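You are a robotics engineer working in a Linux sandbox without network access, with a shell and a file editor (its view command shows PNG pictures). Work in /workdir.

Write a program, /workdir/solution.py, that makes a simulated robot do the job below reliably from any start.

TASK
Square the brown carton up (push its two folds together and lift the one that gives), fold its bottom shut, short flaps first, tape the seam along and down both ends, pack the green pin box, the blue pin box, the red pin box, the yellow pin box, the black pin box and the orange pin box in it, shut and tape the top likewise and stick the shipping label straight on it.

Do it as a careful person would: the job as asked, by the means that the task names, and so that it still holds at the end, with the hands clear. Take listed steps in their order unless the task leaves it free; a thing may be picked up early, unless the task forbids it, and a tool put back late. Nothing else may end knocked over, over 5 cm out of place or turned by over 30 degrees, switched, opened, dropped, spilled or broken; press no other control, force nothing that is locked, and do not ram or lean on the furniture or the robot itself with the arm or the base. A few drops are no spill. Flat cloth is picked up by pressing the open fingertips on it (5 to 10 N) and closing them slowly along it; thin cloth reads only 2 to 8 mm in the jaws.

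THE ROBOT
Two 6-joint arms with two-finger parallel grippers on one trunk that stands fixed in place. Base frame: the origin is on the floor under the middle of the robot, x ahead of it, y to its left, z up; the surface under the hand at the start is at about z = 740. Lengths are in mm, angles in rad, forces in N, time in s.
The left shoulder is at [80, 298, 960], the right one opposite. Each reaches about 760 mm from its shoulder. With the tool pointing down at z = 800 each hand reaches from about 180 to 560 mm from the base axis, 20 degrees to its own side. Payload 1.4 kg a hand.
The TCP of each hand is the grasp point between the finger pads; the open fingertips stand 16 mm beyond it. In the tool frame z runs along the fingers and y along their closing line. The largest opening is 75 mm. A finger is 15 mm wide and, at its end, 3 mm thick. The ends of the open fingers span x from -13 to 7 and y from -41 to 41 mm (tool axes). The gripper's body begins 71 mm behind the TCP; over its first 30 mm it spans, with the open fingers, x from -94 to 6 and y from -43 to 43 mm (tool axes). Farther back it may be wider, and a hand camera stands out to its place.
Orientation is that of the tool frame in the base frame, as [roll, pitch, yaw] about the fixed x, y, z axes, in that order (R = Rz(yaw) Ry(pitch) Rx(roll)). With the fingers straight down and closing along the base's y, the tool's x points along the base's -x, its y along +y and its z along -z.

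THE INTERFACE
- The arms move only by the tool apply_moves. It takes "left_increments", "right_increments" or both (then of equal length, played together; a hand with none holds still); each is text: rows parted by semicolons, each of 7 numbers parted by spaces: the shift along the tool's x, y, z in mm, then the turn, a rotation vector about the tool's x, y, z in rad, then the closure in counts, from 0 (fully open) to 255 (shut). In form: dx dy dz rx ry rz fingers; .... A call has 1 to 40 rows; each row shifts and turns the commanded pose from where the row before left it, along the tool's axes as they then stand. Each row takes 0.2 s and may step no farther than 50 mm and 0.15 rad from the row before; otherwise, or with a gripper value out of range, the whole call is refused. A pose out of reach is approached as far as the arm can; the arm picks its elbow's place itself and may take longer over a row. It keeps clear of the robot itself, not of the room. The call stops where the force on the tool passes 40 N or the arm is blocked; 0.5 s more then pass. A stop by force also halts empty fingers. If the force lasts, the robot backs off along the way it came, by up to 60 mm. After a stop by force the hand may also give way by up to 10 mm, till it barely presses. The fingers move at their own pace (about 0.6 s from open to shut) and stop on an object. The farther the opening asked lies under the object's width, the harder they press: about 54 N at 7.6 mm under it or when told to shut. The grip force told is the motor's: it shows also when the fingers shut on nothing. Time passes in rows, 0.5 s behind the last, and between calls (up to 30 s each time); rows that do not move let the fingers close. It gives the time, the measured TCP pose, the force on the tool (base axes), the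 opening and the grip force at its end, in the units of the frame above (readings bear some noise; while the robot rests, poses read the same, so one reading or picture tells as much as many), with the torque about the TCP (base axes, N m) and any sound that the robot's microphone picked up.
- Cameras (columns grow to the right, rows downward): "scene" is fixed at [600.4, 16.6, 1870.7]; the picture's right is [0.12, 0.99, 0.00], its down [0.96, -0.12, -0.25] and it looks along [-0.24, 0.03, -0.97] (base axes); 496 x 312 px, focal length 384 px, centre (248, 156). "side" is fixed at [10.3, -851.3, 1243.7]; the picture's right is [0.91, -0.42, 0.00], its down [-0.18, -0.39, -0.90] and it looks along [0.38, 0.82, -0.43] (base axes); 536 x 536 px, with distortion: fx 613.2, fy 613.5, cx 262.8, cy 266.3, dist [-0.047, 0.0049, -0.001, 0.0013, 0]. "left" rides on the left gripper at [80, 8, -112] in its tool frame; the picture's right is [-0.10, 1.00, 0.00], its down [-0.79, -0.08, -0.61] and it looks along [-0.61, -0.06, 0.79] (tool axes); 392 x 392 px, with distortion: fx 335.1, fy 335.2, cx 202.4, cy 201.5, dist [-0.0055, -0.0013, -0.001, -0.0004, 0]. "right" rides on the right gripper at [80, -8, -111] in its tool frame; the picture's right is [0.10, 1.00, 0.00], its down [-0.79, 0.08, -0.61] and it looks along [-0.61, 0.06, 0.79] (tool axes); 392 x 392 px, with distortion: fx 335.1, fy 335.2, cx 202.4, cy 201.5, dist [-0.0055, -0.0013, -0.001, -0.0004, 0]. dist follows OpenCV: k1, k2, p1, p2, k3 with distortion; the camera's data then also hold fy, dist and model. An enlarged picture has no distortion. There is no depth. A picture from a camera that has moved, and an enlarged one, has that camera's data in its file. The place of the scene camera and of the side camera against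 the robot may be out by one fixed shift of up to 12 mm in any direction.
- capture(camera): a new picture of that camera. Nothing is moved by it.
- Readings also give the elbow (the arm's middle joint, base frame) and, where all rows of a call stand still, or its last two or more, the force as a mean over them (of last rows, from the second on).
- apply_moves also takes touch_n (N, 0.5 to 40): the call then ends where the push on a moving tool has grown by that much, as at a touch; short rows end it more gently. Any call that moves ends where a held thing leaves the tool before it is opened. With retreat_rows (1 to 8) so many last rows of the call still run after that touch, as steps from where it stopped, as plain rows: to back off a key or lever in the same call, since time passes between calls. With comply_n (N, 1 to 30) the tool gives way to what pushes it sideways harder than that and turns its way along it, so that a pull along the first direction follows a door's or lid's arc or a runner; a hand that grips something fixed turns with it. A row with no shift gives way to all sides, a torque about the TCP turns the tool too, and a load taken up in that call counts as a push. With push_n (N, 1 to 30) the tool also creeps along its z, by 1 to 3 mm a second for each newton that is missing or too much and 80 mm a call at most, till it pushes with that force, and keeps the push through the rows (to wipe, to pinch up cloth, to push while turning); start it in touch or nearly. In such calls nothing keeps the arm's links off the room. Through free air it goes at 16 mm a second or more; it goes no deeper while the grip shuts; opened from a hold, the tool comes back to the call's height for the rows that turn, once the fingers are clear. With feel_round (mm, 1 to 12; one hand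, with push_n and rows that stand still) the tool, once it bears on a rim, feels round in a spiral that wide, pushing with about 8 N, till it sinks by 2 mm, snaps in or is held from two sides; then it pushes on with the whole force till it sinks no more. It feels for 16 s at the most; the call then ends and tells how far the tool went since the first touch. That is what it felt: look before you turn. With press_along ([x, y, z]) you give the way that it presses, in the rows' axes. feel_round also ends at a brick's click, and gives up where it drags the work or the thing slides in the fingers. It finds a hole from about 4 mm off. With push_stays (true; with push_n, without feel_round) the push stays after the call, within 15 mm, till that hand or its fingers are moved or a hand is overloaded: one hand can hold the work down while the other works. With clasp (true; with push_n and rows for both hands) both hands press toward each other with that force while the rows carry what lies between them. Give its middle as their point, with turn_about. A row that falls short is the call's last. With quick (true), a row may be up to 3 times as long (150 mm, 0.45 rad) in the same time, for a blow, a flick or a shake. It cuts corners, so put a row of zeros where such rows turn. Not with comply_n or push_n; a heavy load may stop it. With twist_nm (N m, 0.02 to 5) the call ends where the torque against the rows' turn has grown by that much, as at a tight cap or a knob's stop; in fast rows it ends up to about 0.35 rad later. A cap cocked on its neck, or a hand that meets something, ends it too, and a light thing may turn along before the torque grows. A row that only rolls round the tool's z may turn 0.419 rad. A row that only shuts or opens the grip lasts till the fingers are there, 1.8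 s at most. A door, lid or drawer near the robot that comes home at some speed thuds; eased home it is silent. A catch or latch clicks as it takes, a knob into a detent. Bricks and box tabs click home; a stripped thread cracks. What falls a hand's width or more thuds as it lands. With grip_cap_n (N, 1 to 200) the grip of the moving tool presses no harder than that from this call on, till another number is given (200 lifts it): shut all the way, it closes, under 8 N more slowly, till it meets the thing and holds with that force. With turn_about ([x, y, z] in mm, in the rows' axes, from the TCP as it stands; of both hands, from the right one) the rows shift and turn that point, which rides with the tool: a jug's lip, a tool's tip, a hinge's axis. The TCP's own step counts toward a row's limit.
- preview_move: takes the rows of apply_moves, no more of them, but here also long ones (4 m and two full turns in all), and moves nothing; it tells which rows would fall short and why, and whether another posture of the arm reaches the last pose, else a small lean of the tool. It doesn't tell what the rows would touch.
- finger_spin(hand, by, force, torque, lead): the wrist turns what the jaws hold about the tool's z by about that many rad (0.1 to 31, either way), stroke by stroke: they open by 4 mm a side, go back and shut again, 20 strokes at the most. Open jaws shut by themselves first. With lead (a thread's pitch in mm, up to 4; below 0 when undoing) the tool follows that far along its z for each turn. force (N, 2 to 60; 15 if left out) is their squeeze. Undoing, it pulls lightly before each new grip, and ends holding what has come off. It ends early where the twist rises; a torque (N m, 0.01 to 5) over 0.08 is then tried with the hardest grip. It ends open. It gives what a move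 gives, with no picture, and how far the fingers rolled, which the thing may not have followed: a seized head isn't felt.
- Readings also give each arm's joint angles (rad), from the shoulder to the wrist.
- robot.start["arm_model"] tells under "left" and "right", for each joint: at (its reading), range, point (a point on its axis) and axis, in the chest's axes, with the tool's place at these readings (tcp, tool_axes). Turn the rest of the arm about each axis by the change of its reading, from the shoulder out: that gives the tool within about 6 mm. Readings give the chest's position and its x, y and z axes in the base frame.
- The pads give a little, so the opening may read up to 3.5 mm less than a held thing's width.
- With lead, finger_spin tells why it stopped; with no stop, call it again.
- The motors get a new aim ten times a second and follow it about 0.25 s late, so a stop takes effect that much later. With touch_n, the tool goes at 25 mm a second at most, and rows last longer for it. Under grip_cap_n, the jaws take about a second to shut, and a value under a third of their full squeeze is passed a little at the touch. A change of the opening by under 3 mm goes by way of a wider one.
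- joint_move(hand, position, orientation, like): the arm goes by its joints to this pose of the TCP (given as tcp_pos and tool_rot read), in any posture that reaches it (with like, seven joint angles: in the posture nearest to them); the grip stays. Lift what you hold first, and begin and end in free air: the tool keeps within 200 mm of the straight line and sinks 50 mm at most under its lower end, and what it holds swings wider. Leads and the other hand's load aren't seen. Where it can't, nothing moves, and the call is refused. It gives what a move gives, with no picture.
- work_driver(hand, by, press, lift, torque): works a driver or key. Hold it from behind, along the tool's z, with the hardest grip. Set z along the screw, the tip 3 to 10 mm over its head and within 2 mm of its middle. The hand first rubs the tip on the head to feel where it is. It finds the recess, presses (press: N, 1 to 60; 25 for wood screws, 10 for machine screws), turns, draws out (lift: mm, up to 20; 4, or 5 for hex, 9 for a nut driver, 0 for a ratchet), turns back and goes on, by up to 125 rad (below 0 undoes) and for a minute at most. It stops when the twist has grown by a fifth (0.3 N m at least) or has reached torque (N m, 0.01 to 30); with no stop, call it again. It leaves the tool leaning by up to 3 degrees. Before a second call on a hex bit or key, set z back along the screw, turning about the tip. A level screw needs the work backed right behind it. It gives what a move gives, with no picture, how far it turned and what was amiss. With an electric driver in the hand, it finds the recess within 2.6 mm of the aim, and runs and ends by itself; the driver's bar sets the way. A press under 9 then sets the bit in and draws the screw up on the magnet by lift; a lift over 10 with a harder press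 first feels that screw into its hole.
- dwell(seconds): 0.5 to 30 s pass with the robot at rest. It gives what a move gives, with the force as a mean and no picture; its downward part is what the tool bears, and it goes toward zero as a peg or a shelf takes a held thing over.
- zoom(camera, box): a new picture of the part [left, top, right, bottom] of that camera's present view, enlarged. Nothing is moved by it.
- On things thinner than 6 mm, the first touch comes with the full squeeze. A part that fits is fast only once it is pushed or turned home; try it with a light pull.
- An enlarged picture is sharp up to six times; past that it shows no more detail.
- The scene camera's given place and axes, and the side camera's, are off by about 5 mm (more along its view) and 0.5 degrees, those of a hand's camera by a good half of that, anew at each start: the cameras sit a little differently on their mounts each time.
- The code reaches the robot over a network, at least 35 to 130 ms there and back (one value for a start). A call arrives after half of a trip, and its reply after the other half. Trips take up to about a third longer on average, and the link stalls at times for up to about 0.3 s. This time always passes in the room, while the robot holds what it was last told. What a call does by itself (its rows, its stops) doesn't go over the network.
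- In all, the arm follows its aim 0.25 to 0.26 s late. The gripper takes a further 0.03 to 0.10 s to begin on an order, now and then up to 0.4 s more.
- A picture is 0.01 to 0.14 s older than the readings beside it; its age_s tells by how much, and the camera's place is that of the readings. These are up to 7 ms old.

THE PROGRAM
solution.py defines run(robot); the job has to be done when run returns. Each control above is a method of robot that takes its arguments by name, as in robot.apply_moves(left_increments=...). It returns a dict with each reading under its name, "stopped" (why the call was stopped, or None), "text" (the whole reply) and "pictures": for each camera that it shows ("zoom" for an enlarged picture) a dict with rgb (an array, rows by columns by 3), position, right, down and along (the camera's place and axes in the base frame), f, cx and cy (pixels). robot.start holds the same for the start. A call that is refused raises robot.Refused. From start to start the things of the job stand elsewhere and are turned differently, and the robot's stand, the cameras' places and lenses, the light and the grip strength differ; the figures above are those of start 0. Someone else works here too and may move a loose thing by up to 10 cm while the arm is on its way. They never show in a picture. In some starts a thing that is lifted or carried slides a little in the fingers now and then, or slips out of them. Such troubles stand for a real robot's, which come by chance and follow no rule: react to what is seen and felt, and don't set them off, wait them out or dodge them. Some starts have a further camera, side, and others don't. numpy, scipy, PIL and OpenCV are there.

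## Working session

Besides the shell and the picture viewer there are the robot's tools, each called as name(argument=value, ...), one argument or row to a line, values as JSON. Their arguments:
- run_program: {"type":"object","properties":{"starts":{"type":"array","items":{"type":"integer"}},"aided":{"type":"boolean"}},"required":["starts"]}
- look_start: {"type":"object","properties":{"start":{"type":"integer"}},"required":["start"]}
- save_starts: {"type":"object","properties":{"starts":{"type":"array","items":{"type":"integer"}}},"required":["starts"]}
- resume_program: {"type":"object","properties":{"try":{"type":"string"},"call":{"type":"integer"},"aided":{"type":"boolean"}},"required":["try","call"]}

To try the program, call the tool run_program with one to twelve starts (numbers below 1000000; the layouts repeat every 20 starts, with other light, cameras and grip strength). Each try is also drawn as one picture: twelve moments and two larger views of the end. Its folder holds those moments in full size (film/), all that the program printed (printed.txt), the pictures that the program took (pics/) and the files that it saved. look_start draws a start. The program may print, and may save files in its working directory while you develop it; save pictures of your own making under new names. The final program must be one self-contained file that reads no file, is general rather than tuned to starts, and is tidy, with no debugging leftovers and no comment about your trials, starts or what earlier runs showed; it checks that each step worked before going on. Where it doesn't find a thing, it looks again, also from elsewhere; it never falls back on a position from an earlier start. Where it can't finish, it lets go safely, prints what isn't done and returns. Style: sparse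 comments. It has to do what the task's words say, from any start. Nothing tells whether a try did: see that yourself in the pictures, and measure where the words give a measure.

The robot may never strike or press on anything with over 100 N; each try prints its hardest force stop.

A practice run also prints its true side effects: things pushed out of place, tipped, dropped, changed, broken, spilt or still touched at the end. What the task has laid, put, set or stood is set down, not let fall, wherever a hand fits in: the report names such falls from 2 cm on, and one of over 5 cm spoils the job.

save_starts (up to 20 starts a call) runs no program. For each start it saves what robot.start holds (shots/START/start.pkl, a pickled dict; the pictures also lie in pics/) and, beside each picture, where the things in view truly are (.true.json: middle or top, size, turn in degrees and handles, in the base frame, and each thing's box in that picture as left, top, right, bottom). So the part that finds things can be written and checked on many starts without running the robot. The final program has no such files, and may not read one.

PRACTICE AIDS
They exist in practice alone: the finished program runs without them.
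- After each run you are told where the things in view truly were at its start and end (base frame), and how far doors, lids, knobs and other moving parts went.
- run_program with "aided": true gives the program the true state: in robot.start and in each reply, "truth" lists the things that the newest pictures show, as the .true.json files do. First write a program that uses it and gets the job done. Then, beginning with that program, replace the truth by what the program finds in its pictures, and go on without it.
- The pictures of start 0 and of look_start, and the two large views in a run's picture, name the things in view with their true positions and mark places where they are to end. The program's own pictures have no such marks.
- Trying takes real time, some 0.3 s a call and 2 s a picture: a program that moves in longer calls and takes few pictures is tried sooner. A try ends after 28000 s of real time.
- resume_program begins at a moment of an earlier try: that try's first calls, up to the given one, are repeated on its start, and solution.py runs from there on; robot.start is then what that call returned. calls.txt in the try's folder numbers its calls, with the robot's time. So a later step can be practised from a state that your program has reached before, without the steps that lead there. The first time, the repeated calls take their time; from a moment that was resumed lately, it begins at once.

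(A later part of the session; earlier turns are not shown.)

run_program(
  starts=[0,1,2,4,7,9,10,12,15,17],
  aided=true,
)

```text
start 0: the program ran to its end; ended at 1204 s after 747 calls; force stops 0; side effects: pk carton back top is still touched; pk carton front top is still touched; pk gun is still touched; picture: runs/050_start0/film.png
truly, at the start (base frame, mm): brown carton middle [435.0, 86.0, 742.0], turned -84.0 degrees; pin box middle [315.0, 317.0, 755.0], turned -93.0 degrees; brown carton inside top [393.0, 82.0, 823.0], turned -84.0 degrees; pin box middle [355.0, 459.0, 755.0], turned -163.0 degrees; pin box middle [396.0, 262.0, 755.0], turned -49.0 degrees; pin box middle [507.0, 438.0, 755.0], turned -114.0 degrees; pin box middle [525.0, 305.0, 755.0], turned -119.0 degrees; pin box middle [601.0, 437.0, 755.0], turned -71.0 degrees; shipping label middle [326.0, -472.0, 815.0], turned -85.0 degrees; brown carton front bottom flap middle [347.0, 78.0, 742.0], turned to 0.0 degrees (shut 90.0, open 0.0); brown carton left bottom flap middle [347.0, 108.0, 748.0], turned to 0.0 degrees (shut 90.0, open 0.0); brown carton back bottom flap middle [362.0, -81.0, 751.0], turned to 0.0 degrees (shut 90.0, open 0.0); brown carton right bottom flap middle [369.0, -111.0, 745.0], turned to -0.0 degrees (shut 90.0, open 0.0); brown carton left wall middle [432.0, 116.0, 748.0], turned to 2.0 degrees (shut 90.0, open 0.0); brown carton back wall middle [451.0, -73.0, 751.0], turned to 178.0 degrees (shut 90.0, open 0.0); brown carton right wall middle [454.0, -103.0, 745.0], turned to 2.0 degrees (shut 90.0, open 0.0)
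truly, at the end (base frame, mm): brown carton middle [439.0, -45.0, 790.0], turned -45.0 degrees; pin box middle [393.0, -72.0, 761.0], turned 139.0 degrees; brown carton inside top [381.0, -103.0, 748.0], turned -45.0 degrees; pin box middle [450.0, -124.0, 762.0], turned 135.0 degrees; pin box middle [407.0, -170.0, 762.0], turned -46.0 degrees; pin box middle [349.0, -116.0, 761.0], turned 137.0 degrees; pin box middle [408.0, -88.0, 792.0], turned 137.0 degrees; pin box middle [365.0, -130.0, 792.0], turned 137.0 degrees; shipping label middle [326.0, -472.0, 815.0], turned -85.0 degrees; brown carton left top flap middle [332.0, -54.0, 834.0], turned to 90.0 degrees (shut 90.0, open 0.0); red tape gun middle [432.0, -158.0, 1000.0], turned -38.0 degrees; brown carton front top flap middle [410.0, -74.0, 838.0], turned to 90.3 degrees (shut 90.0, open 0.0); brown carton back top flap middle [355.0, -135.0, 838.0], turned to 90.3 degrees (shut 90.0, open 0.0); brown carton left wall middle [303.0, -26.0, 790.0], turned to 88.7 degrees (shut 90.0, open 0.0); brown carton left bottom flap middle [332.0, -54.0, 745.0], turned to 89.7 degrees (shut 90.0, open 0.0); brown carton back wall middle [326.0, -164.0, 790.0], turned to 91.3 degrees (shut 90.0, open 0.0)
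truly, parts that move: brown carton front bottom flap turns from 90 (shut) to 0 (open) degrees: 0 at the start, -1.6 to 90.5 on the way, 90 at the end; brown carton left bottom flap turns from 90 (shut) to 0 (open) degrees: 0 at the start, 0 to 172 on the way, 89.7 at the end; brown carton back bottom flap turns from 90 (shut) to 0 (open) degrees: 0 at the start, -0.1 to 90.5 on the way, 90 at the end; brown carton right bottom flap turns from 90 (shut) to 0 (open) degrees: -0 at the start, -0 to 172 on the way, 89.8 at the end; brown carton left wall turns from 90 (shut) to 0 (open) degrees: 2 at the start, 2 to 101 on the way, 88.7 at the end; brown carton back wall turns from 90 (shut) to 0 (open) degrees: 178 at the start, 45 to 178 on the way, 91.3 at the end; brown carton right wall turns from 90 (shut) to 0 (open) degrees: 2 at the start, 2 to 135 on the way, 87.6 at the end; brown carton left top flap turns from 90 (shut) to 0 (open) degrees: 0 at the start, 0 to 90.1 on the way, 90 at the end

start 1: the program ran to its end; ended at 290 s after 186 calls; force stops 0; side effects: pk carton is still touched; pk carton left is still touched; pk carton back is still touched; picture: runs/050_start1/film.png
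truly, at the start (base frame, mm): brown carton middle [378.0, 80.0, 742.0], turned -90.0 degrees; pin box middle [650.0, 338.0, 755.0], turned -124.0 degrees; brown carton inside top [336.0, 80.0, 823.0], turned -90.0 degrees; pin box middle [545.0, 404.0, 755.0], turned 3.0 degrees; pin box middle [390.0, 318.0, 755.0], turned 109.0 degrees; pin box middle [310.0, 333.0, 755.0], turned -103.0 degrees; pin box middle [513.0, 264.0, 755.0], turned -161.0 degrees; pin box middle [433.0, 435.0, 755.0], turned -45.0 degrees; shipping label middle [405.0, -471.0, 815.0], turned -82.0 degrees; brown carton back bottom flap middle [289.0, -80.0, 751.0], turned to 0.0 degrees (shut 90.0, open 0.0); brown carton right bottom flap middle [293.0, -110.0, 745.0], turned to -0.0 degrees (shut 90.0, open 0.0); brown carton front bottom flap middle [289.0, 80.0, 742.0], turned to 0.0 degrees (shut 90.0, open 0.0); brown carton back wall middle [378.0, -80.0, 751.0], turned to 178.0 degrees (shut 90.0, open 0.0); brown carton left bottom flap middle [293.0, 110.0, 748.0], turned to 0.0 degrees (shut 90.0, open 0.0); brown carton right wall middle [378.0, -111.0, 745.0], turned to 2.0 degrees (shut 90.0, open 0.0); brown carton left wall middle [378.0, 110.0, 748.0], turned to 2.0 degrees (shut 90.0, open 0.0)
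truly, at the end (base frame, mm): brown carton middle [387.0, 38.0, 742.0], turned -99.0 degrees; pin box middle [650.0, 338.0, 755.0], turned -124.0 degrees; brown carton inside top [345.0, 44.0, 824.0], turned -99.0 degrees; pin box middle [545.0, 404.0, 755.0], turned 3.0 degrees; pin box middle [390.0, 318.0, 755.0], turned 109.0 degrees; pin box middle [310.0, 333.0, 755.0], turned -103.0 degrees; pin box middle [513.0, 264.0, 755.0], turned -161.0 degrees; pin box middle [433.0, 435.0, 755.0], turned -45.0 degrees; shipping label middle [405.0, -471.0, 815.0], turned -82.0 degrees; brown carton right wall middle [356.0, -150.0, 744.0], turned to 2.0 degrees (shut 90.0, open 0.0); brown carton left wall middle [391.0, 67.0, 749.0], turned to 2.0 degrees (shut 90.0, open 0.0); brown carton left top flap middle [475.0, 54.0, 749.0], turned to 0.3 degrees (shut 90.0, open 0.0); brown carton back wall middle [361.0, -120.0, 751.0], turned to 178.0 degrees (shut 90.0, open 0.0); brown carton right top flap middle [439.0, -164.0, 744.0], turned to -0.1 degrees (shut 90.0, open 0.0); brown carton right bottom flap middle [272.0, -136.0, 744.0], turned to 0.4 degrees (shut 90.0, open 0.0); brown carton left bottom flap middle [308.0, 81.0, 749.0], turned to -0.3 degrees (shut 90.0, open 0.0)
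truly, parts that move: brown carton back bottom flap turns from 90 (shut) to 0 (open) degrees: 0 at the start, 0 to 0 on the way, 0 at the end; brown carton right bottom flap turns from 90 (shut) to 0 (open) degrees: -0 at the start, -0 to 0.4 on the way, 0.4 at the end; brown carton front bottom flap turns from 90 (shut) to 0 (open) degrees: 0 at the start, 0 to 0.8 on the way, 0.7 at the end; brown carton back wall turns from 90 (shut) to 0 (open) degrees: 178 at the start, 178 to 178 on the way, 178 at the end; brown carton left bottom flap turns from 90 (shut) to 0 (open) degrees: 0 at the start, -0.4 to 0.2 on the way, -0.3 at the end; brown carton right wall turns from 90 (shut) to 0 (open) degrees: 2 at the start, 2 to 2 on the way, 2 at the end; brown carton left wall turns from 90 (shut) to 0 (open) degrees: 2 at the start, 2 to 2 on the way, 2 at the end; brown carton left top flap turns from 90 (shut) to 0 (open) degrees: 0 at the start, 0 to 0.7 on the way, 0.3 at the end

start 2: the program ran to its end; ended at 662 s after 334 calls; force stops 0; side effects: none; picture: runs/050_start2/film.png
truly, at the start (base frame, mm): brown carton middle [334.0, 56.0, 742.0], turned -86.0 degrees; pin box middle [253.0, 223.0, 755.0], turned -28.0 degrees; brown carton inside top [292.0, 53.0, 823.0], turned -86.0 degrees; pin box middle [357.0, 432.0, 755.0], turned -26.0 degrees; pin box middle [356.0, 272.0, 755.0], turned 175.0 degrees; pin box middle [234.0, 397.0, 755.0], turned 14.0 degrees; pin box middle [459.0, 279.0, 755.0], turned -33.0 degrees; pin box middle [470.0, 378.0, 755.0], turned 120.0 degrees; shipping label middle [402.0, -497.0, 815.0], turned -111.0 degrees; brown carton front bottom flap middle [245.0, 50.0, 742.0], turned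 to 0.0 degrees (shut 90.0, open 0.0); brown carton left bottom flap middle [247.0, 80.0, 748.0], turned to 0.0 degrees (shut 90.0, open 0.0); brown carton left wall middle [332.0, 86.0, 748.0], turned to 2.0 degrees (shut 90.0, open 0.0); brown carton back bottom flap middle [256.0, -110.0, 751.0], turned to 0.0 degrees (shut 90.0, open 0.0); brown carton back wall middle [344.0, -104.0, 751.0], turned to 178.0 degrees (shut 90.0, open 0.0); brown carton right bottom flap middle [262.0, -139.0, 745.0], turned to -0.0 degrees (shut 90.0, open 0.0); brown carton right wall middle [346.0, -134.0, 745.0], turned to 2.0 degrees (shut 90.0, open 0.0)
truly, at the end (base frame, mm): brown carton middle [345.0, -7.0, 942.0], turned -92.0 degrees; pin box middle [252.0, 231.0, 755.0], turned -24.0 degrees; brown carton inside top [436.0, -10.0, 925.0], turned -92.0 degrees; pin box middle [357.0, 432.0, 755.0], turned -26.0 degrees; pin box middle [356.0, 272.0, 755.0], turned 175.0 degrees; pin box middle [234.0, 397.0, 755.0], turned 14.0 degrees; pin box middle [459.0, 279.0, 755.0], turned -33.0 degrees; pin box middle [470.0, 378.0, 755.0], turned 120.0 degrees; shipping label middle [402.0, -497.0, 815.0], turned -111.0 degrees; brown carton front bottom flap middle [400.0, -9.0, 1011.0], turned to 1.4 degrees (shut 90.0, open 0.0); brown carton front top flap middle [292.0, -5.0, 871.0], turned to 1.4 degrees (shut 90.0, open 0.0); brown carton right bottom flap middle [434.0, -85.0, 923.0], turned to 94.4 degrees (shut 90.0, open 0.0); brown carton right wall middle [406.0, -124.0, 892.0], turned to 87.6 degrees (shut 90.0, open 0.0); brown carton left bottom flap middle [436.0, 58.0, 925.0], turned to 95.3 degrees (shut 90.0, open 0.0); brown carton left wall middle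 [414.0, 99.0, 892.0], turned to 87.6 degrees (shut 90.0, open 0.0); brown carton right top flap middle [354.0, -122.0, 824.0], turned to 0.0 degrees (shut 90.0, open 0.0)
truly, parts that move: brown carton front bottom flap turns from 90 (shut) to 0 (open) degrees: 0 at the start, -1.8 to 1.4 on the way, 1.4 at the end; brown carton left bottom flap turns from 90 (shut) to 0 (open) degrees: 0 at the start, 0 to 171.2 on the way, 95.3 at the end; brown carton left wall turns from 90 (shut) to 0 (open) degrees: 2 at the start, 2 to 119.9 on the way, 87.6 at the end; brown carton back bottom flap turns from 90 (shut) to 0 (open) degrees: 0 at the start, -1.5 to 1 on the way, 1 at the end; brown carton back wall turns from 90 (shut) to 0 (open) degrees: 178 at the start, 45 to 178 on the way, 92.4 at the end; brown carton right bottom flap turns from 90 (shut) to 0 (open) degrees: -0 at the start, -0 to 165.1 on the way, 94.4 at the end; brown carton right wall turns from 90 (shut) to 0 (open) degrees: 2 at the start, 2 to 135 on the way, 87.6 at the end; brown carton left top flap turns from 90 (shut) to 0 (open) degrees: 0 at the start, 0 to 0 on the way, 0 at the end

start 4: the program ran to its end; ended at 239 s after 129 calls; force stops 0; side effects: pk carton left bottom is still touched; pk carton right bottom is still touched; picture: runs/050_start4/film.png
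truly, at the start (base frame, mm): brown carton middle [304.0, -27.0, 742.0], turned -82.0 degrees; pin box middle [208.0, 188.0, 755.0], turned 95.0 degrees; brown carton inside top [262.0, -33.0, 823.0], turned -82.0 degrees; pin box middle [288.0, 354.0, 755.0], turned 60.0 degrees; pin box middle [316.0, 188.0, 755.0], turned 138.0 degrees; pin box middle [529.0, 258.0, 755.0], turned -24.0 degrees; pin box middle [435.0, 200.0, 755.0], turned -101.0 degrees; pin box middle [562.0, 366.0, 755.0], turned -151.0 degrees; shipping label middle [413.0, -562.0, 815.0], turned -109.0 degrees; brown carton left wall middle [300.0, 3.0, 748.0], turned to 2.0 degrees (shut 90.0, open 0.0); brown carton left bottom flap middle [215.0, -9.0, 748.0], turned to 0.0 degrees (shut 90.0, open 0.0); brown carton front bottom flap middle [216.0, -39.0, 742.0], turned to 0.0 degrees (shut 90.0, open 0.0); brown carton left top flap middle [384.0, 14.0, 748.0], turned to 0.0 degrees (shut 90.0, open 0.0); brown carton front top flap middle [392.0, -15.0, 742.0], turned to 0.0 degrees (shut 90.0, open 0.0); brown carton back wall middle [326.0, -185.0, 751.0], turned to 178.0 degrees (shut 90.0, open 0.0); brown carton back bottom flap middle [238.0, -198.0, 751.0], turned to 0.0 degrees (shut 90.0, open 0.0)
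truly, at the end (base frame, mm): brown carton middle [239.0, -46.0, 869.0], turned -90.0 degrees; pin box middle [208.0, 188.0, 755.0], turned 95.0 degrees; brown carton inside top [321.0, -47.0, 911.0], turned -90.0 degrees; pin box middle [288.0, 354.0, 755.0], turned 60.0 degrees; pin box middle [337.0, 276.0, 755.0], turned 145.0 degrees; pin box middle [529.0, 258.0, 755.0], turned -24.0 degrees; pin box middle [435.0, 200.0, 755.0], turned -101.0 degrees; pin box middle [562.0, 366.0, 755.0], turned -151.0 degrees; shipping label middle [413.0, -562.0, 815.0], turned -109.0 degrees; brown carton left bottom flap middle [321.0, 25.0, 921.0], turned to 78.5 degrees (shut 90.0, open 0.0); brown carton right bottom flap middle [321.0, -119.0, 920.0], turned to 80.1 degrees (shut 90.0, open 0.0); brown carton left wall middle [321.0, 65.0, 869.0], turned to 89.7 degrees (shut 90.0, open 0.0); brown carton right wall middle [321.0, -159.0, 869.0], turned to 89.7 degrees (shut 90.0, open 0.0); brown carton front bottom flap middle [239.0, -46.0, 958.0], turned to 0.8 degrees (shut 90.0, open 0.0); brown carton back bottom flap middle [403.0, -47.0, 958.0], turned to 0.0 degrees (shut 90.0, open 0.0); brown carton right top flap middle [321.0, -159.0, 784.0], turned to -0.0 degrees (shut 90.0, open 0.0)
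truly, parts that move: brown carton left wall turns from 90 (shut) to 0 (open) degrees: 2 at the start, 2 to 101.1 on the way, 89.7 at the end; brown carton left bottom flap turns from 90 (shut) to 0 (open) degrees: 0 at the start, 0 to 79.1 on the way, 78.5 at the end; brown carton front bottom flap turns from 90 (shut) to 0 (open) degrees: 0 at the start, 0 to 0.8 on the way, 0.8 at the end; brown carton left top flap turns from 90 (shut) to 0 (open) degrees: 0 at the start, 0 to 0 on the way, 0 at the end; brown carton front top flap turns from 90 (shut) to 0 (open) degrees: 0 at the start, 0 to 0.1 on the way, 0.1 at the end; brown carton back wall turns from 90 (shut) to 0 (open) degrees: 178 at the start, 45 to 178 on the way, 89.6 at the end; brown carton back bottom flap turns from 90 (shut) to 0 (open) degrees: 0 at the start, 0 to 0 on the way, 0 at the end; brown carton right bottom flap turns from 90 (shut) to 0 (open) degrees: -0 at the start, -0 to 80.1 on the way, 80.1 at the end

start 7: the program ran to its end; ended at 151 s after 107 calls; force stops 7, the hardest at 52 N; side effects: none; picture: runs/050_start7/film.png
truly, at the start (base frame, mm): brown carton middle [379.0, -47.0, 742.0], turned -93.0 degrees; pin box middle [588.0, 220.0, 755.0], turned 94.0 degrees; brown carton inside top [337.0, -44.0, 823.0], turned -93.0 degrees; pin box middle [243.0, 195.0, 755.0], turned 92.0 degrees; pin box middle [347.0, 143.0, 755.0], turned -10.0 degrees; pin box middle [337.0, 275.0, 755.0], turned -108.0 degrees; pin box middle [484.0, 204.0, 755.0], turned -18.0 degrees; pin box middle [426.0, 346.0, 755.0], turned 122.0 degrees; shipping label middle [295.0, -572.0, 815.0], turned -77.0 degrees; brown carton front bottom flap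 middle [290.0, -42.0, 742.0], turned to 0.0 degrees (shut 90.0, open 0.0); brown carton back bottom flap middle [281.0, -201.0, 751.0], turned to 0.0 degrees (shut 90.0, open 0.0); brown carton left bottom flap middle [296.0, -12.0, 748.0], turned to 0.0 degrees (shut 90.0, open 0.0); brown carton back wall middle [370.0, -206.0, 751.0], turned to 178.0 degrees (shut 90.0, open 0.0); brown carton left wall middle [381.0, -17.0, 748.0], turned to 2.0 degrees (shut 90.0, open 0.0); brown carton front top flap middle [468.0, -52.0, 742.0], turned to 0.0 degrees (shut 90.0, open 0.0); brown carton left top flap middle [466.0, -22.0, 748.0], turned to 0.0 degrees (shut 90.0, open 0.0)
truly, at the end (base frame, mm): brown carton middle [379.0, -47.0, 742.0], turned -93.0 degrees; pin box middle [588.0, 220.0, 755.0], turned 94.0 degrees; brown carton inside top [337.0, -44.0, 823.0], turned -93.0 degrees; pin box middle [243.0, 195.0, 755.0], turned 92.0 degrees; pin box middle [347.0, 143.0, 755.0], turned -10.0 degrees; pin box middle [337.0, 275.0, 755.0], turned -108.0 degrees; pin box middle [484.0, 204.0, 755.0], turned -18.0 degrees; pin box middle [426.0, 346.0, 755.0], turned 122.0 degrees; shipping label middle [294.0, -572.0, 815.0], turned -77.0 degrees; red tape gun middle [431.0, -552.0, 805.0], turned 29.0 degrees; label feeder middle [319.0, -566.0, 777.0], turned -77.0 degrees; brown carton right top flap middle [453.0, -241.0, 745.0], turned to -0.0 degrees (shut 90.0, open 0.0); brown carton right wall middle [368.0, -237.0, 745.0], turned to 2.0 degrees (shut 90.0, open 0.0); brown carton back top flap middle [458.0, -212.0, 751.0], turned to 0.0 degrees (shut 90.0, open 0.0); brown carton back wall middle [370.0, -206.0, 751.0], turned to 178.0 degrees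 (shut 90.0, open 0.0); brown carton back bottom flap middle [281.0, -201.0, 751.0], turned to 0.0 degrees (shut 90.0, open 0.0)
truly, parts that move: brown carton front bottom flap turns from 90 (shut) to 0 (open) degrees: 0 at the start, 0 to 0 on the way, 0 at the end; brown carton back bottom flap turns from 90 (shut) to 0 (open) degrees: 0 at the start, 0 to 0 on the way, 0 at the end; brown carton left bottom flap turns from 90 (shut) to 0 (open) degrees: 0 at the start, 0 to 0 on the way, 0 at the end; brown carton back wall turns from 90 (shut) to 0 (open) degrees: 178 at the start, 178 to 178 on the way, 178 at the end; brown carton left wall turns from 90 (shut) to 0 (open) degrees: 2 at the start, 2 to 2 on the way, 2 at the end; brown carton front top flap turns from 90 (shut) to 0 (open) degrees: 0 at the start, 0 to 0 on the way, 0 at the end; brown carton left top flap turns from 90 (shut) to 0 (open) degrees: 0 at the start, 0 to 0 on the way, 0 at the end; brown carton back top flap turns from 90 (shut) to 0 (open) degrees: 0 at the start, 0 to 0 on the way, 0 at the end

start 9: the program ran to its end; ended at 1556 s after 852 calls; force stops 1, the hardest at 40 N; side effects: none; picture: runs/050_start9/film.png
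truly, at the start (base frame, mm): brown carton middle [302.0, 130.0, 742.0], turned -90.0 degrees; pin box middle [315.0, 465.0, 755.0], turned -4.0 degrees; brown carton inside top [260.0, 130.0, 823.0], turned -90.0 degrees; pin box middle [385.0, 287.0, 755.0], turned 0.0 degrees; pin box middle [436.0, 457.0, 755.0], turned 110.0 degrees; pin box middle [298.0, 385.0, 755.0], turned 14.0 degrees; pin box middle [250.0, 300.0, 755.0], turned -20.0 degrees; pin box middle [521.0, 387.0, 755.0], turned -75.0 degrees; shipping label middle [246.0, -429.0, 815.0], turned -80.0 degrees; brown carton back wall middle [301.0, -30.0, 751.0], turned to 178.0 degrees (shut 90.0, open 0.0); brown carton back bottom flap middle [212.0, -29.0, 751.0], turned to 0.0 degrees (shut 90.0, open 0.0); brown carton front bottom flap middle [213.0, 131.0, 742.0], turned to 0.0 degrees (shut 90.0, open 0.0); brown carton left wall middle [302.0, 160.0, 748.0], turned to 2.0 degrees (shut 90.0, open 0.0); brown carton left bottom flap middle [217.0, 161.0, 748.0], turned to 0.0 degrees (shut 90.0, open 0.0); brown carton back top flap middle [390.0, -30.0, 751.0], turned to 0.0 degrees (shut 90.0, open 0.0); brown carton front top flap middle [391.0, 130.0, 742.0], turned to 0.0 degrees (shut 90.0, open 0.0)
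truly, at the end (base frame, mm): brown carton middle [410.0, -47.0, 790.0], turned -89.0 degrees; pin box middle [364.0, -113.0, 762.0], turned -88.0 degrees; brown carton inside top [329.0, -48.0, 748.0], turned -89.0 degrees; pin box middle [302.0, -116.0, 762.0], turned -91.0 degrees; pin box middle [358.0, -35.0, 761.0], turned -89.0 degrees; pin box middle [297.0, -36.0, 761.0], turned -88.0 degrees; pin box middle [361.0, -60.0, 792.0], turned -87.0 degrees; pin box middle [303.0, -61.0, 792.0], turned 93.0 degrees; shipping label middle [246.0, -429.0, 815.0], turned -80.0 degrees; red tape gun middle [555.0, -420.0, 769.0], turned 98.0 degrees; label feeder middle [271.0, -425.0, 777.0], turned -80.0 degrees; brown carton right wall middle [330.0, -161.0, 790.0], turned to 89.5 degrees (shut 90.0, open 0.0); brown carton right top flap middle [330.0, -120.0, 834.0], turned to 89.9 degrees (shut 90.0, open 0.0)
truly, parts that move: brown carton back wall turns from 90 (shut) to 0 (open) degrees: 178 at the start, 45 to 178 on the way, 90.5 at the end; brown carton back bottom flap turns from 90 (shut) to 0 (open) degrees: 0 at the start, 0 to 90.5 on the way, 90 at the end; brown carton front bottom flap turns from 90 (shut) to 0 (open) degrees: 0 at the start, -7.9 to 90.5 on the way, 90 at the end; brown carton left wall turns from 90 (shut) to 0 (open) degrees: 2 at the start, 2 to 135 on the way, 89.5 at the end; brown carton left bottom flap turns from 90 (shut) to 0 (open) degrees: 0 at the start, -0.5 to 171.4 on the way, 89.7 at the end; brown carton back top flap turns from 90 (shut) to 0 (open) degrees: 0 at the start, -1.4 to 90.3 on the way, 90.1 at the end; brown carton front top flap turns from 90 (shut) to 0 (open) degrees: 0 at the start, -2.6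 to 90.3 on the way, 90.1 at the end; brown carton left top flap turns from 90 (shut) to 0 (open) degrees: 0 at the start, 0 to 90 on the way, 89.9 at the end

start 10: the program ran to its end; ended at 674 s after 412 calls; force stops 0; side effects: none; picture: runs/050_start10/film.png
truly, at the start (base frame, mm): pin box middle [309.0, 196.0, 755.0], turned -140.0 degrees; brown carton inside top [215.0, -90.0, 823.0], turned -91.0 degrees; pin box middle [227.0, 318.0, 755.0], turned -71.0 degrees; pin box middle [266.0, 92.0, 755.0], turned 180.0 degrees; pin box middle [320.0, 297.0, 755.0], turned -46.0 degrees; pin box middle [427.0, 37.0, 755.0], turned 91.0 degrees; pin box middle [519.0, 273.0, 755.0], turned 84.0 degrees; shipping label middle [354.0, -628.0, 815.0], turned -90.0 degrees; brown carton left wall middle [257.0, -60.0, 748.0], turned to 2.0 degrees (shut 90.0, open 0.0); brown carton left bottom flap middle [172.0, -59.0, 748.0], turned to 0.0 degrees (shut 90.0, open 0.0); brown carton left top flap middle [342.0, -62.0, 748.0], turned to 0.0 degrees (shut 90.0, open 0.0); brown carton front top flap middle [346.0, -92.0, 742.0], turned to 0.0 degrees (shut 90.0, open 0.0); brown carton back wall middle [254.0, -250.0, 751.0], turned to 178.0 degrees (shut 90.0, open 0.0); brown carton back bottom flap middle [165.0, -249.0, 751.0], turned to 0.0 degrees (shut 90.0, open 0.0); brown carton back top flap middle [343.0, -252.0, 751.0], turned to 0.0 degrees (shut 90.0, open 0.0); brown carton right wall middle [254.0, -281.0, 745.0], turned to 2.0 degrees (shut 90.0, open 0.0)
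truly, at the end (base frame, mm): brown carton middle [398.0, -4.0, 790.0], turned -53.0 degrees; pin box middle [346.0, -24.0, 761.0], turned -52.0 degrees; brown carton inside top [333.0, -54.0, 748.0], turned -53.0 degrees; pin box middle [227.0, 318.0, 755.0], turned -71.0 degrees; pin box middle [413.0, 349.0, 755.0], turned -173.0 degrees; pin box middle [320.0, 297.0, 755.0], turned -46.0 degrees; pin box middle [437.0, 177.0, 755.0], turned -164.0 degrees; pin box middle [519.0, 273.0, 755.0], turned 84.0 degrees; shipping label middle [354.0, -628.0, 815.0], turned -90.0 degrees; brown carton left wall middle [267.0, 33.0, 790.0], turned to 87.6 degrees (shut 90.0, open 0.0); brown carton left top flap middle [267.0, 33.0, 875.0], turned to 0.0 degrees (shut 90.0, open 0.0); brown carton left bottom flap middle [293.0, 2.0, 746.0], turned to 90.0 degrees (shut 90.0, open 0.0); label feeder middle [380.0, -627.0, 777.0], turned -90.0 degrees; brown carton front top flap middle [397.0, -5.0, 879.0], turned to 1.0 degrees (shut 90.0, open 0.0); brown carton front bottom flap middle [365.0, -29.0, 742.0], turned to 90.3 degrees (shut 90.0, open 0.0); brown carton back top flap middle [272.0, -107.0, 879.0], turned to 1.0 degrees (shut 90.0, open 0.0)
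truly, parts that move: brown carton left wall turns from 90 (shut) to 0 (open) degrees: 2 at the start, 2 to 100.3 on the way, 87.6 at the end; brown carton left bottom flap turns from 90 (shut) to 0 (open) degrees: 0 at the start, 0 to 172 on the way, 90 at the end; brown carton left top flap turns from 90 (shut) to 0 (open) degrees: 0 at the start, 0 to 0 on the way, 0 at the end; brown carton front top flap turns from 90 (shut) to 0 (open) degrees: 0 at the start, -9.7 to 2.1 on the way, 1 at the end; brown carton back wall turns from 90 (shut) to 0 (open) degrees: 178 at the start, 45 to 178 on the way, 92.4 at the end; brown carton back bottom flap turns from 90 (shut) to 0 (open) degrees: 0 at the start, -0.8 to 90.5 on the way, 90.2 at the end; brown carton back top flap turns from 90 (shut) to 0 (open) degrees: 0 at the start, 0 to 1 on the way, 1 at the end; brown carton right wall turns from 90 (shut) to 0 (open) degrees: 2 at the start, 2 to 135 on the way, 87.6 at the end

start 12: the program ran to its end; ended at 448 s after 249 calls; force stops 0; side effects: pk carton left is still touched; pk carton back is still touched; picture: runs/050_start12/film.png
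truly, at the start (base frame, mm): brown carton middle [329.0, 134.0, 742.0], turned -94.0 degrees; pin box middle [259.0, 349.0, 755.0], turned -42.0 degrees; brown carton inside top [287.0, 137.0, 823.0], turned -94.0 degrees; pin box middle [303.0, 535.0, 755.0], turned -102.0 degrees; pin box middle [368.0, 302.0, 755.0], turned -172.0 degrees; pin box middle [379.0, 430.0, 755.0], turned 80.0 degrees; pin box middle [482.0, 370.0, 755.0], turned -17.0 degrees; pin box middle [530.0, 520.0, 755.0], turned -52.0 degrees; shipping label middle [376.0, -434.0, 815.0], turned -70.0 degrees; brown carton back bottom flap middle [230.0, -20.0, 751.0], turned to 0.0 degrees (shut 90.0, open 0.0); brown carton back wall middle [319.0, -25.0, 751.0], turned to 178.0 degrees (shut 90.0, open 0.0); brown carton front bottom flap middle [240.0, 140.0, 742.0], turned to 0.0 degrees (shut 90.0, open 0.0); brown carton left bottom flap middle [246.0, 169.0, 748.0], turned to 0.0 degrees (shut 90.0, open 0.0); brown carton left wall middle [331.0, 164.0, 748.0], turned to 2.0 degrees (shut 90.0, open 0.0); brown carton back top flap middle [407.0, -31.0, 751.0], turned to 0.0 degrees (shut 90.0, open 0.0); brown carton front top flap middle [417.0, 129.0, 742.0], turned to 0.0 degrees (shut 90.0, open 0.0)
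truly, at the end (base frame, mm): brown carton middle [382.0, 102.0, 742.0], turned -104.0 degrees; pin box middle [259.0, 349.0, 755.0], turned -42.0 degrees; brown carton inside top [340.0, 112.0, 824.0], turned -104.0 degrees; pin box middle [303.0, 535.0, 755.0], turned -102.0 degrees; pin box middle [368.0, 302.0, 755.0], turned -172.0 degrees; pin box middle [379.0, 430.0, 755.0], turned 80.0 degrees; pin box middle [482.0, 370.0, 755.0], turned -17.0 degrees; pin box middle [530.0, 520.0, 755.0], turned -52.0 degrees; shipping label middle [376.0, -434.0, 815.0], turned -70.0 degrees; brown carton right wall middle [334.0, -82.0, 745.0], turned to 2.0 degrees (shut 90.0, open 0.0); brown carton left wall middle [389.0, 131.0, 749.0], turned to 2.0 degrees (shut 90.0, open 0.0); brown carton left top flap middle [471.0, 110.0, 750.0], turned to 0.3 degrees (shut 90.0, open 0.0); brown carton back wall middle [342.0, -53.0, 751.0], turned to 178.0 degrees (shut 90.0, open 0.0); brown carton right bottom flap middle [252.0, -61.0, 744.0], turned to 0.2 degrees (shut 90.0, open 0.0); brown carton left bottom flap middle [307.0, 152.0, 749.0], turned to 0.0 degrees (shut 90.0, open 0.0); brown carton front top flap middle [468.0, 80.0, 743.0], turned to 0.1 degrees (shut 90.0, open 0.0)
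truly, parts that move: brown carton back bottom flap turns from 90 (shut) to 0 (open) degrees: 0 at the start, -0.1 to 0.2 on the way, 0.2 at the end; brown carton back wall turns from 90 (shut) to 0 (open) degrees: 178 at the start, 178 to 178 on the way, 178 at the end; brown carton front bottom flap turns from 90 (shut) to 0 (open) degrees: 0 at the start, 0 to 0.6 on the way, 0.3 at the end; brown carton left bottom flap turns from 90 (shut) to 0 (open) degrees: 0 at the start, -0.2 to 0 on the way, 0 at the end; brown carton left wall turns from 90 (shut) to 0 (open) degrees: 2 at the start, 2 to 2 on the way, 2 at the end; brown carton back top flap turns from 90 (shut) to 0 (open) degrees: 0 at the start, 0 to 0.7 on the way, 0.4 at the end; brown carton front top flap turns from 90 (shut) to 0 (open) degrees: 0 at the start, -0.1 to 0.1 on the way, 0.1 at the end; brown carton left top flap turns from 90 (shut) to 0 (open) degrees: 0 at the start, 0 to 0.5 on the way, 0.3 at the end

start 15: the program ran to its end; ended at 590 s after 323 calls; force stops 0; side effects: none; picture: runs/050_start15/film.png
truly, at the start (base frame, mm): brown carton middle [321.0, -110.0, 742.0], turned -84.0 degrees; pin box middle [270.0, 356.0, 755.0], turned -1.0 degrees; brown carton inside top [279.0, -114.0, 823.0], turned -84.0 degrees; pin box middle [215.0, 266.0, 755.0], turned 0.0 degrees; pin box middle [366.0, 126.0, 755.0], turned -8.0 degrees; pin box middle [257.0, 178.0, 755.0], turned -174.0 degrees; pin box middle [545.0, 169.0, 755.0], turned 96.0 degrees; pin box middle [399.0, 295.0, 755.0], turned 83.0 degrees; shipping label middle [383.0, -643.0, 815.0], turned -77.0 degrees; brown carton left bottom flap middle [233.0, -89.0, 748.0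], turned to 0.0 degrees (shut 90.0, open 0.0); brown carton left wall middle [318.0, -80.0, 748.0], turned to 2.0 degrees (shut 90.0, open 0.0); brown carton front bottom flap middle [233.0, -120.0, 742.0], turned to 0.0 degrees (shut 90.0, open 0.0); brown carton left top flap middle [402.0, -70.0, 748.0], turned to 0.0 degrees (shut 90.0, open 0.0); brown carton front top flap middle [409.0, -100.0, 742.0], turned to 0.0 degrees (shut 90.0, open 0.0); brown carton back bottom flap middle [250.0, -278.0, 751.0], turned to 0.0 degrees (shut 90.0, open 0.0); brown carton back wall middle [339.0, -269.0, 751.0], turned to 178.0 degrees (shut 90.0, open 0.0)
truly, at the end (base frame, mm): brown carton middle [244.0, -36.0, 869.0], turned -86.0 degrees; pin box middle [270.0, 356.0, 755.0], turned -1.0 degrees; brown carton inside top [326.0, -31.0, 911.0], turned -86.0 degrees; pin box middle [215.0, 266.0, 755.0], turned 0.0 degrees; pin box middle [412.0, 189.0, 755.0], turned -18.0 degrees; pin box middle [257.0, 178.0, 755.0], turned -174.0 degrees; pin box middle [545.0, 169.0, 755.0], turned 96.0 degrees; pin box middle [399.0, 295.0, 755.0], turned 83.0 degrees; shipping label middle [383.0, -643.0, 815.0], turned -77.0 degrees; brown carton front bottom flap middle [243.0, -36.0, 958.0], turned to -1.4 degrees (shut 90.0, open 0.0); brown carton left bottom flap middle [319.0, 39.0, 902.0], turned to 106.0 degrees (shut 90.0, open 0.0); brown carton back bottom flap middle [409.0, -32.0, 958.0], turned to -1.4 degrees (shut 90.0, open 0.0); brown carton left wall middle [318.0, 78.0, 869.0], turned to 87.5 degrees (shut 90.0, open 0.0); brown carton right bottom flap middle [332.0, -107.0, 902.0], turned to 106.1 degrees (shut 90.0, open 0.0); brown carton right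 wall middle [333.0, -146.0, 869.0], turned to 87.5 degrees (shut 90.0, open 0.0); brown carton back wall middle [408.0, -32.0, 869.0], turned to 92.5 degrees (shut 90.0, open 0.0)
truly, parts that move: brown carton left bottom flap turns from 90 (shut) to 0 (open) degrees: 0 at the start, 0 to 170.3 on the way, 106 at the end; brown carton left wall turns from 90 (shut) to 0 (open) degrees: 2 at the start, 2 to 101 on the way, 87.5 at the end; brown carton front bottom flap turns from 90 (shut) to 0 (open) degrees: 0 at the start, -1.6 to 0.5 on the way, -1.4 at the end; brown carton left top flap turns from 90 (shut) to 0 (open) degrees: 0 at the start, 0 to 0 on the way, -0 at the end; brown carton front top flap turns from 90 (shut) to 0 (open) degrees: 0 at the start, 0 to 0.3 on the way, 0.3 at the end; brown carton back bottom flap turns from 90 (shut) to 0 (open) degrees: 0 at the start, -1.8 to 0 on the way, -1.4 at the end; brown carton back wall turns from 90 (shut) to 0 (open) degrees: 178 at the start, 45 to 178 on the way, 92.5 at the end; brown carton right bottom flap turns from 90 (shut) to 0 (open) degrees: -0 at the start, -0 to 166.8 on the way, 106.1 at the end

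start 17: the program ran to its end; ended at 241 s after 134 calls; force stops 0; side effects: none; picture: runs/050_start17/film.png
truly, at the start (base frame, mm): pin box middle [384.0, 397.0, 755.0], turned -110.0 degrees; brown carton inside top [433.0, 35.0, 823.0], turned -90.0 degrees; pin box middle [500.0, 363.0, 755.0], turned 173.0 degrees; pin box middle [514.0, 260.0, 755.0], turned -16.0 degrees; pin box middle [482.0, 434.0, 755.0], turned -168.0 degrees; pin box middle [636.0, 250.0, 755.0], turned 83.0 degrees; pin box middle [616.0, 351.0, 755.0], turned 25.0 degrees; shipping label middle [475.0, -495.0, 815.0], turned -90.0 degrees; brown carton front bottom flap middle [386.0, 35.0, 742.0], turned to 0.0 degrees (shut 90.0, open 0.0); brown carton left bottom flap middle [390.0, 65.0, 748.0], turned to 0.0 degrees (shut 90.0, open 0.0); brown carton back bottom flap middle [386.0, -125.0, 751.0], turned to 0.0 degrees (shut 90.0, open 0.0); brown carton right bottom flap middle [390.0, -155.0, 745.0], turned to -0.0 degrees (shut 90.0, open 0.0); brown carton left wall middle [475.0, 65.0, 748.0], turned to 2.0 degrees (shut 90.0, open 0.0); brown carton back wall middle [475.0, -125.0, 751.0], turned to 178.0 degrees (shut 90.0, open 0.0); brown carton right wall middle [475.0, -155.0, 745.0], turned to 2.0 degrees (shut 90.0, open 0.0); brown carton left top flap middle [560.0, 65.0, 748.0], turned to 0.0 degrees (shut 90.0, open 0.0)
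truly, at the end (base frame, mm): brown carton middle [454.0, 55.0, 742.0], turned -86.0 degrees; pin box middle [384.0, 397.0, 755.0], turned -110.0 degrees; brown carton inside top [412.0, 52.0, 823.0], turned -86.0 degrees; pin box middle [500.0, 363.0, 755.0], turned 173.0 degrees; pin box middle [514.0, 260.0, 755.0], turned -16.0 degrees; pin box middle [482.0, 434.0, 755.0], turned -168.0 degrees; pin box middle [636.0, 250.0, 755.0], turned 83.0 degrees; pin box middle [616.0, 351.0, 755.0], turned 25.0 degrees; shipping label middle [475.0, -495.0, 815.0], turned -90.0 degrees; brown carton right wall middle [465.0, -83.0, 818.0], turned to 69.8 degrees (shut 90.0, open 0.0); brown carton left wall middle [448.0, 140.0, 819.0], turned to 69.8 degrees (shut 90.0, open 0.0); brown carton right bottom flap middle [380.0, -90.0, 818.0], turned to 0.0 degrees (shut 90.0, open 0.0); brown carton left bottom flap middle [364.0, 133.0, 819.0], turned to 0.0 degrees (shut 90.0, open 0.0); brown carton left top flap middle [533.0, 146.0, 819.0], turned to 0.0 degrees (shut 90.0, open 0.0); brown carton right top flap middle [549.0, -77.0, 818.0], turned to 0.2 degrees (shut 90.0, open 0.0); brown carton back wall middle [458.0, 1.0, 896.0], turned to 110.2 degrees (shut 90.0, open 0.0)
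truly, parts that move: brown carton front bottom flap turns from 90 (shut) to 0 (open) degrees: 0 at the start, 0 to 0.5 on the way, 0.4 at the end; brown carton left bottom flap turns from 90 (shut) to 0 (open) degrees: 0 at the start, 0 to 0 on the way, 0 at the end; brown carton back bottom flap turns from 90 (shut) to 0 (open) degrees: 0 at the start, 0 to 0 on the way, 0 at the end; brown carton right bottom flap turns from 90 (shut) to 0 (open) degrees: -0 at the start, -0 to -0 on the way, 0 at the end; brown carton left wall turns from 90 (shut) to 0 (open) degrees: 2 at the start, 2 to 102 on the way, 69.8 at the end; brown carton back wall turns from 90 (shut) to 0 (open) degrees: 178 at the start, 45 to 178 on the way, 110.2 at the end; brown carton right wall turns from 90 (shut) to 0 (open) degrees: 2 at the start, 2 to 135 on the way, 69.8 at the end; brown carton left top flap turns from 90 (shut) to 0 (open) degrees: 0 at the start, 0 to 0 on the way, 0 at the end
```

```bash
cd /workdir; for k in 0 1 2 4 7 9 10 12 15 17; do echo == $k; grep "GAVE\|failed\|STOP\|TEXT\|Error" runs/050_start$k/log.txt | sed 's/ box\[.*//; s/ C\[.*//' | cut -c1-125 | awk '{k=$3 $4 $5 $6 $7 $8 $9; if(c[k]++<2) print}' | head -n 9; done
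```

```text
== 0
829s #510 failed the tape did not take
918s #567 failed the tape did not take
GAVE UP in seal_top the tape did not take
1203s #747 failed end
== 1
   STOP 63 stopped in row 3 (right hand): the arm was blocked (hand on something  [-0.3, 0.0, 1.4] [0.0, 0.0, -0.3]
103s #65 failed stopped in row 3 (right hand): the arm was blocked (hand on something outside); the comman
   STOP 82 stopped in row 4 (right hand): the arm was blocked (hand on something  [-0.2, -0.3, -0.1] [-0.3, 0.2, -0.6]
133s #84 failed stopped in row 4 (right hand): the arm was blocked (hand on something outside); the comman
   STOP 103 stopped in row 4 (right hand): the arm was blocked; the commanded pose [-0.4, 0.0, 0.9] [0.8, -1.4, -1.0]
165s #105 failed stopped in row 4 (right hand): the arm was blocked; the commanded pose is now the measured
   STOP 142 stopped in row 3 (right hand): the arm was blocked; the commanded pose [0.0, -0.5, 0.3] [0.0, 0.2, 0.9]
226s #144 failed stopped in row 3 (right hand): the arm was blocked; the commanded pose is now the measured
GAVE UP in square stopped in row 4 (right hand): the arm was blocked; the commanded pose is now the measured one
== 2
   TEXT 37 right hand out of reach, approached as far as the arm can: row 4 (row 4: the arm would meet the robot's body; shor
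   TEXT 38 right hand out of reach, approached as far as the arm can: row 1 (row 1: the arm would meet the robot's body; shor
   STOP 129 stopped in row 1 (right hand): the held thing left the tool; the comma [0.2, 1.3, 1.1] [0.6, -0.4, 0.9]
   STOP 130 stopped in row 2 (right hand): the held thing left the tool; the comma [-0.7, 0.9, 0.0] [0.8, 0.2, 2.6]
274s #154 failed the carton was not found as it should stand
301s #166 failed the carton was not found as it should stand
GAVE UP in seal_bottom the carton was not found as it should stand
660s #334 failed end
== 4
   STOP 127 stopped in row 2 (left hand): the arm was blocked (hand on something o [0.3, 0.8, 3.1] [-0.1, -0.2, 2.3]
GAVE UP in crease_shorts stopped in row 2 (left hand): the arm was blocked (hand on something outside); the commanded pose is
238s #129 failed end
== 7
   STOP 44 stopped in row 1 (right hand): the force on the tool passed its limit  [0.1, 0.2, -0.1] [-0.7, 2.5, 5.9]
72s #46 failed stopped in row 1 (right hand): the force on the tool passed its limit at 40 N (the reading
   STOP 51 stopped in row 2 (right hand): the force on the tool passed its limit  [0.7, 0.6, 0.3] [-1.4, 0.0, 9.3]
   STOP 54 stopped in row 2 (right hand): the force on the tool passed its limit  [0.1, 0.0, 0.1] [-1.1, 0.3, 6.8]
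   STOP 74 stopped in row 3 (right hand): the force on the tool passed its limit  [0.8, 0.2, 0.2] [0.5, -0.3, 1.5]
111s #76 failed the hand met something over the tape gun
   STOP 86 stopped in row 1 (right hand): the force on the tool passed its limit  [-0.4, 0.8, -0.6] [0.2, 0.2, 0.1]
126s #88 failed stopped in row 1 (right hand): the force on the tool passed its limit at 41 N (the reading
GAVE UP in park_gun stopped in row 1 (right hand): the force on the tool passed its limit at 40 N (the readings are from afte
== 9
   TEXT 38 right hand out of reach, approached as far as the arm can: row 4 (row 4: the arm would meet the robot's body; shor
   TEXT 39 right hand out of reach, approached as far as the arm can: row 1 (row 1: the arm would meet the robot's body; shor
   STOP 74 stopped in row 3 (right hand): the arm was blocked; the commanded pose [0.0, 0.2, 1.3] [0.3, -0.4, 0.5]
136s #76 failed stopped in row 3 (right hand): the arm was blocked; the commanded pose is now the measured
   STOP 105 stopped in row 4 (right hand): the arm was blocked; the commanded pose [0.5, 0.8, 0.5] [-0.3, -1.1, 0.1]
189s #107 failed stopped in row 4 (right hand): the arm was blocked; the commanded pose is now the measured
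   STOP 136 stopped in row 4 (right hand): the arm was blocked; the commanded pose [0.0, 0.5, 1.1] [-1.9, -0.7, 0.4]
241s #138 failed stopped in row 4 (right hand): the arm was blocked; the commanded pose is now the measured
   STOP 254 stopped in row 1 (right hand): the held thing left the tool; the comma [-0.5, 0.2, 0.0] [-0.8, -0.7, -1.3]
== 10
   STOP 171 stopped in row 1 (right hand): the held thing left the tool; the comma [-0.7, 2.2, 0.3] [-0.6, -1.3, -0.9]
   STOP 365 stopped in row 28 (left hand): the arm was blocked (arm near the robot [0.0, 0.1, -1.0] [0.4, 0.3, -0.5]
   TEXT 365 left hand out of reach, approached as far as the arm can: row 28 (row 28: the arm would meet the robot's body; sh
613s #367 failed stopped in row 28 (left hand): the arm was blocked (arm near the robot's body); the comman
   TEXT 375 left hand out of reach, approached as far as the arm can: row 28 (row 28: the arm would meet the robot's body; sh
635s #384 failed the blue pin box was missed
   STOP 392 stopped in row 28 (left hand): the arm was blocked (arm near the robot [0.8, -0.5, 0.7] [0.4, 0.1, -0.1]
652s #394 failed stopped in row 28 (left hand): the arm was blocked (arm near the robot's body); the comman
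674s #410 failed the blue pin box was missed
== 12
   STOP 75 stopped in row 3 (right hand): the arm was blocked (hand on something  [-0.1, 0.1, 0.3] [-0.2, -0.2, 0.8]
141s #77 failed stopped in row 3 (right hand): the arm was blocked (hand on something outside); the comman
   STOP 105 stopped in row 4 (right hand): the arm was blocked; the commanded pose [0.4, -0.1, -0.2] [-0.9, -1.2, 0.0]
193s #107 failed stopped in row 4 (right hand): the arm was blocked; the commanded pose is now the measured
   STOP 134 stopped in row 4 (right hand): the arm was blocked; the commanded pose [0.3, -0.6, 1.2] [0.1, -1.0, 0.7]
244s #136 failed stopped in row 4 (right hand): the arm was blocked; the commanded pose is now the measured
   STOP 216 stopped in row 3 (right hand): the arm was blocked; the commanded pose [-0.2, 0.4, 1.0] [0.2, -0.2, 0.1]
394s #218 failed stopped in row 3 (right hand): the arm was blocked; the commanded pose is now the measured
GAVE UP in square stopped in row 4 (right hand): the arm was blocked; the commanded pose is now the measured one
== 15
   STOP 129 stopped in row 1 (right hand): the held thing left the tool; the comma [-0.1, 0.4, 2.0] [-0.9, -0.5, 0.2]
   STOP 130 stopped in row 2 (right hand): the held thing left the tool; the comma [0.0, -0.4, 1.2] [-2.0, 1.8, 1.0]
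236s #143 failed the carton was not found as it should stand
261s #155 failed the carton was not found as it should stand
GAVE UP in seal_bottom the carton was not found as it should stand
589s #323 failed end
== 17
188s #104 failed the hands did not meet the carton's ends
214s #118 failed the hands did not meet the carton's ends
GAVE UP in stand_inverted the hands did not meet the carton's ends
240s #134 failed end
```

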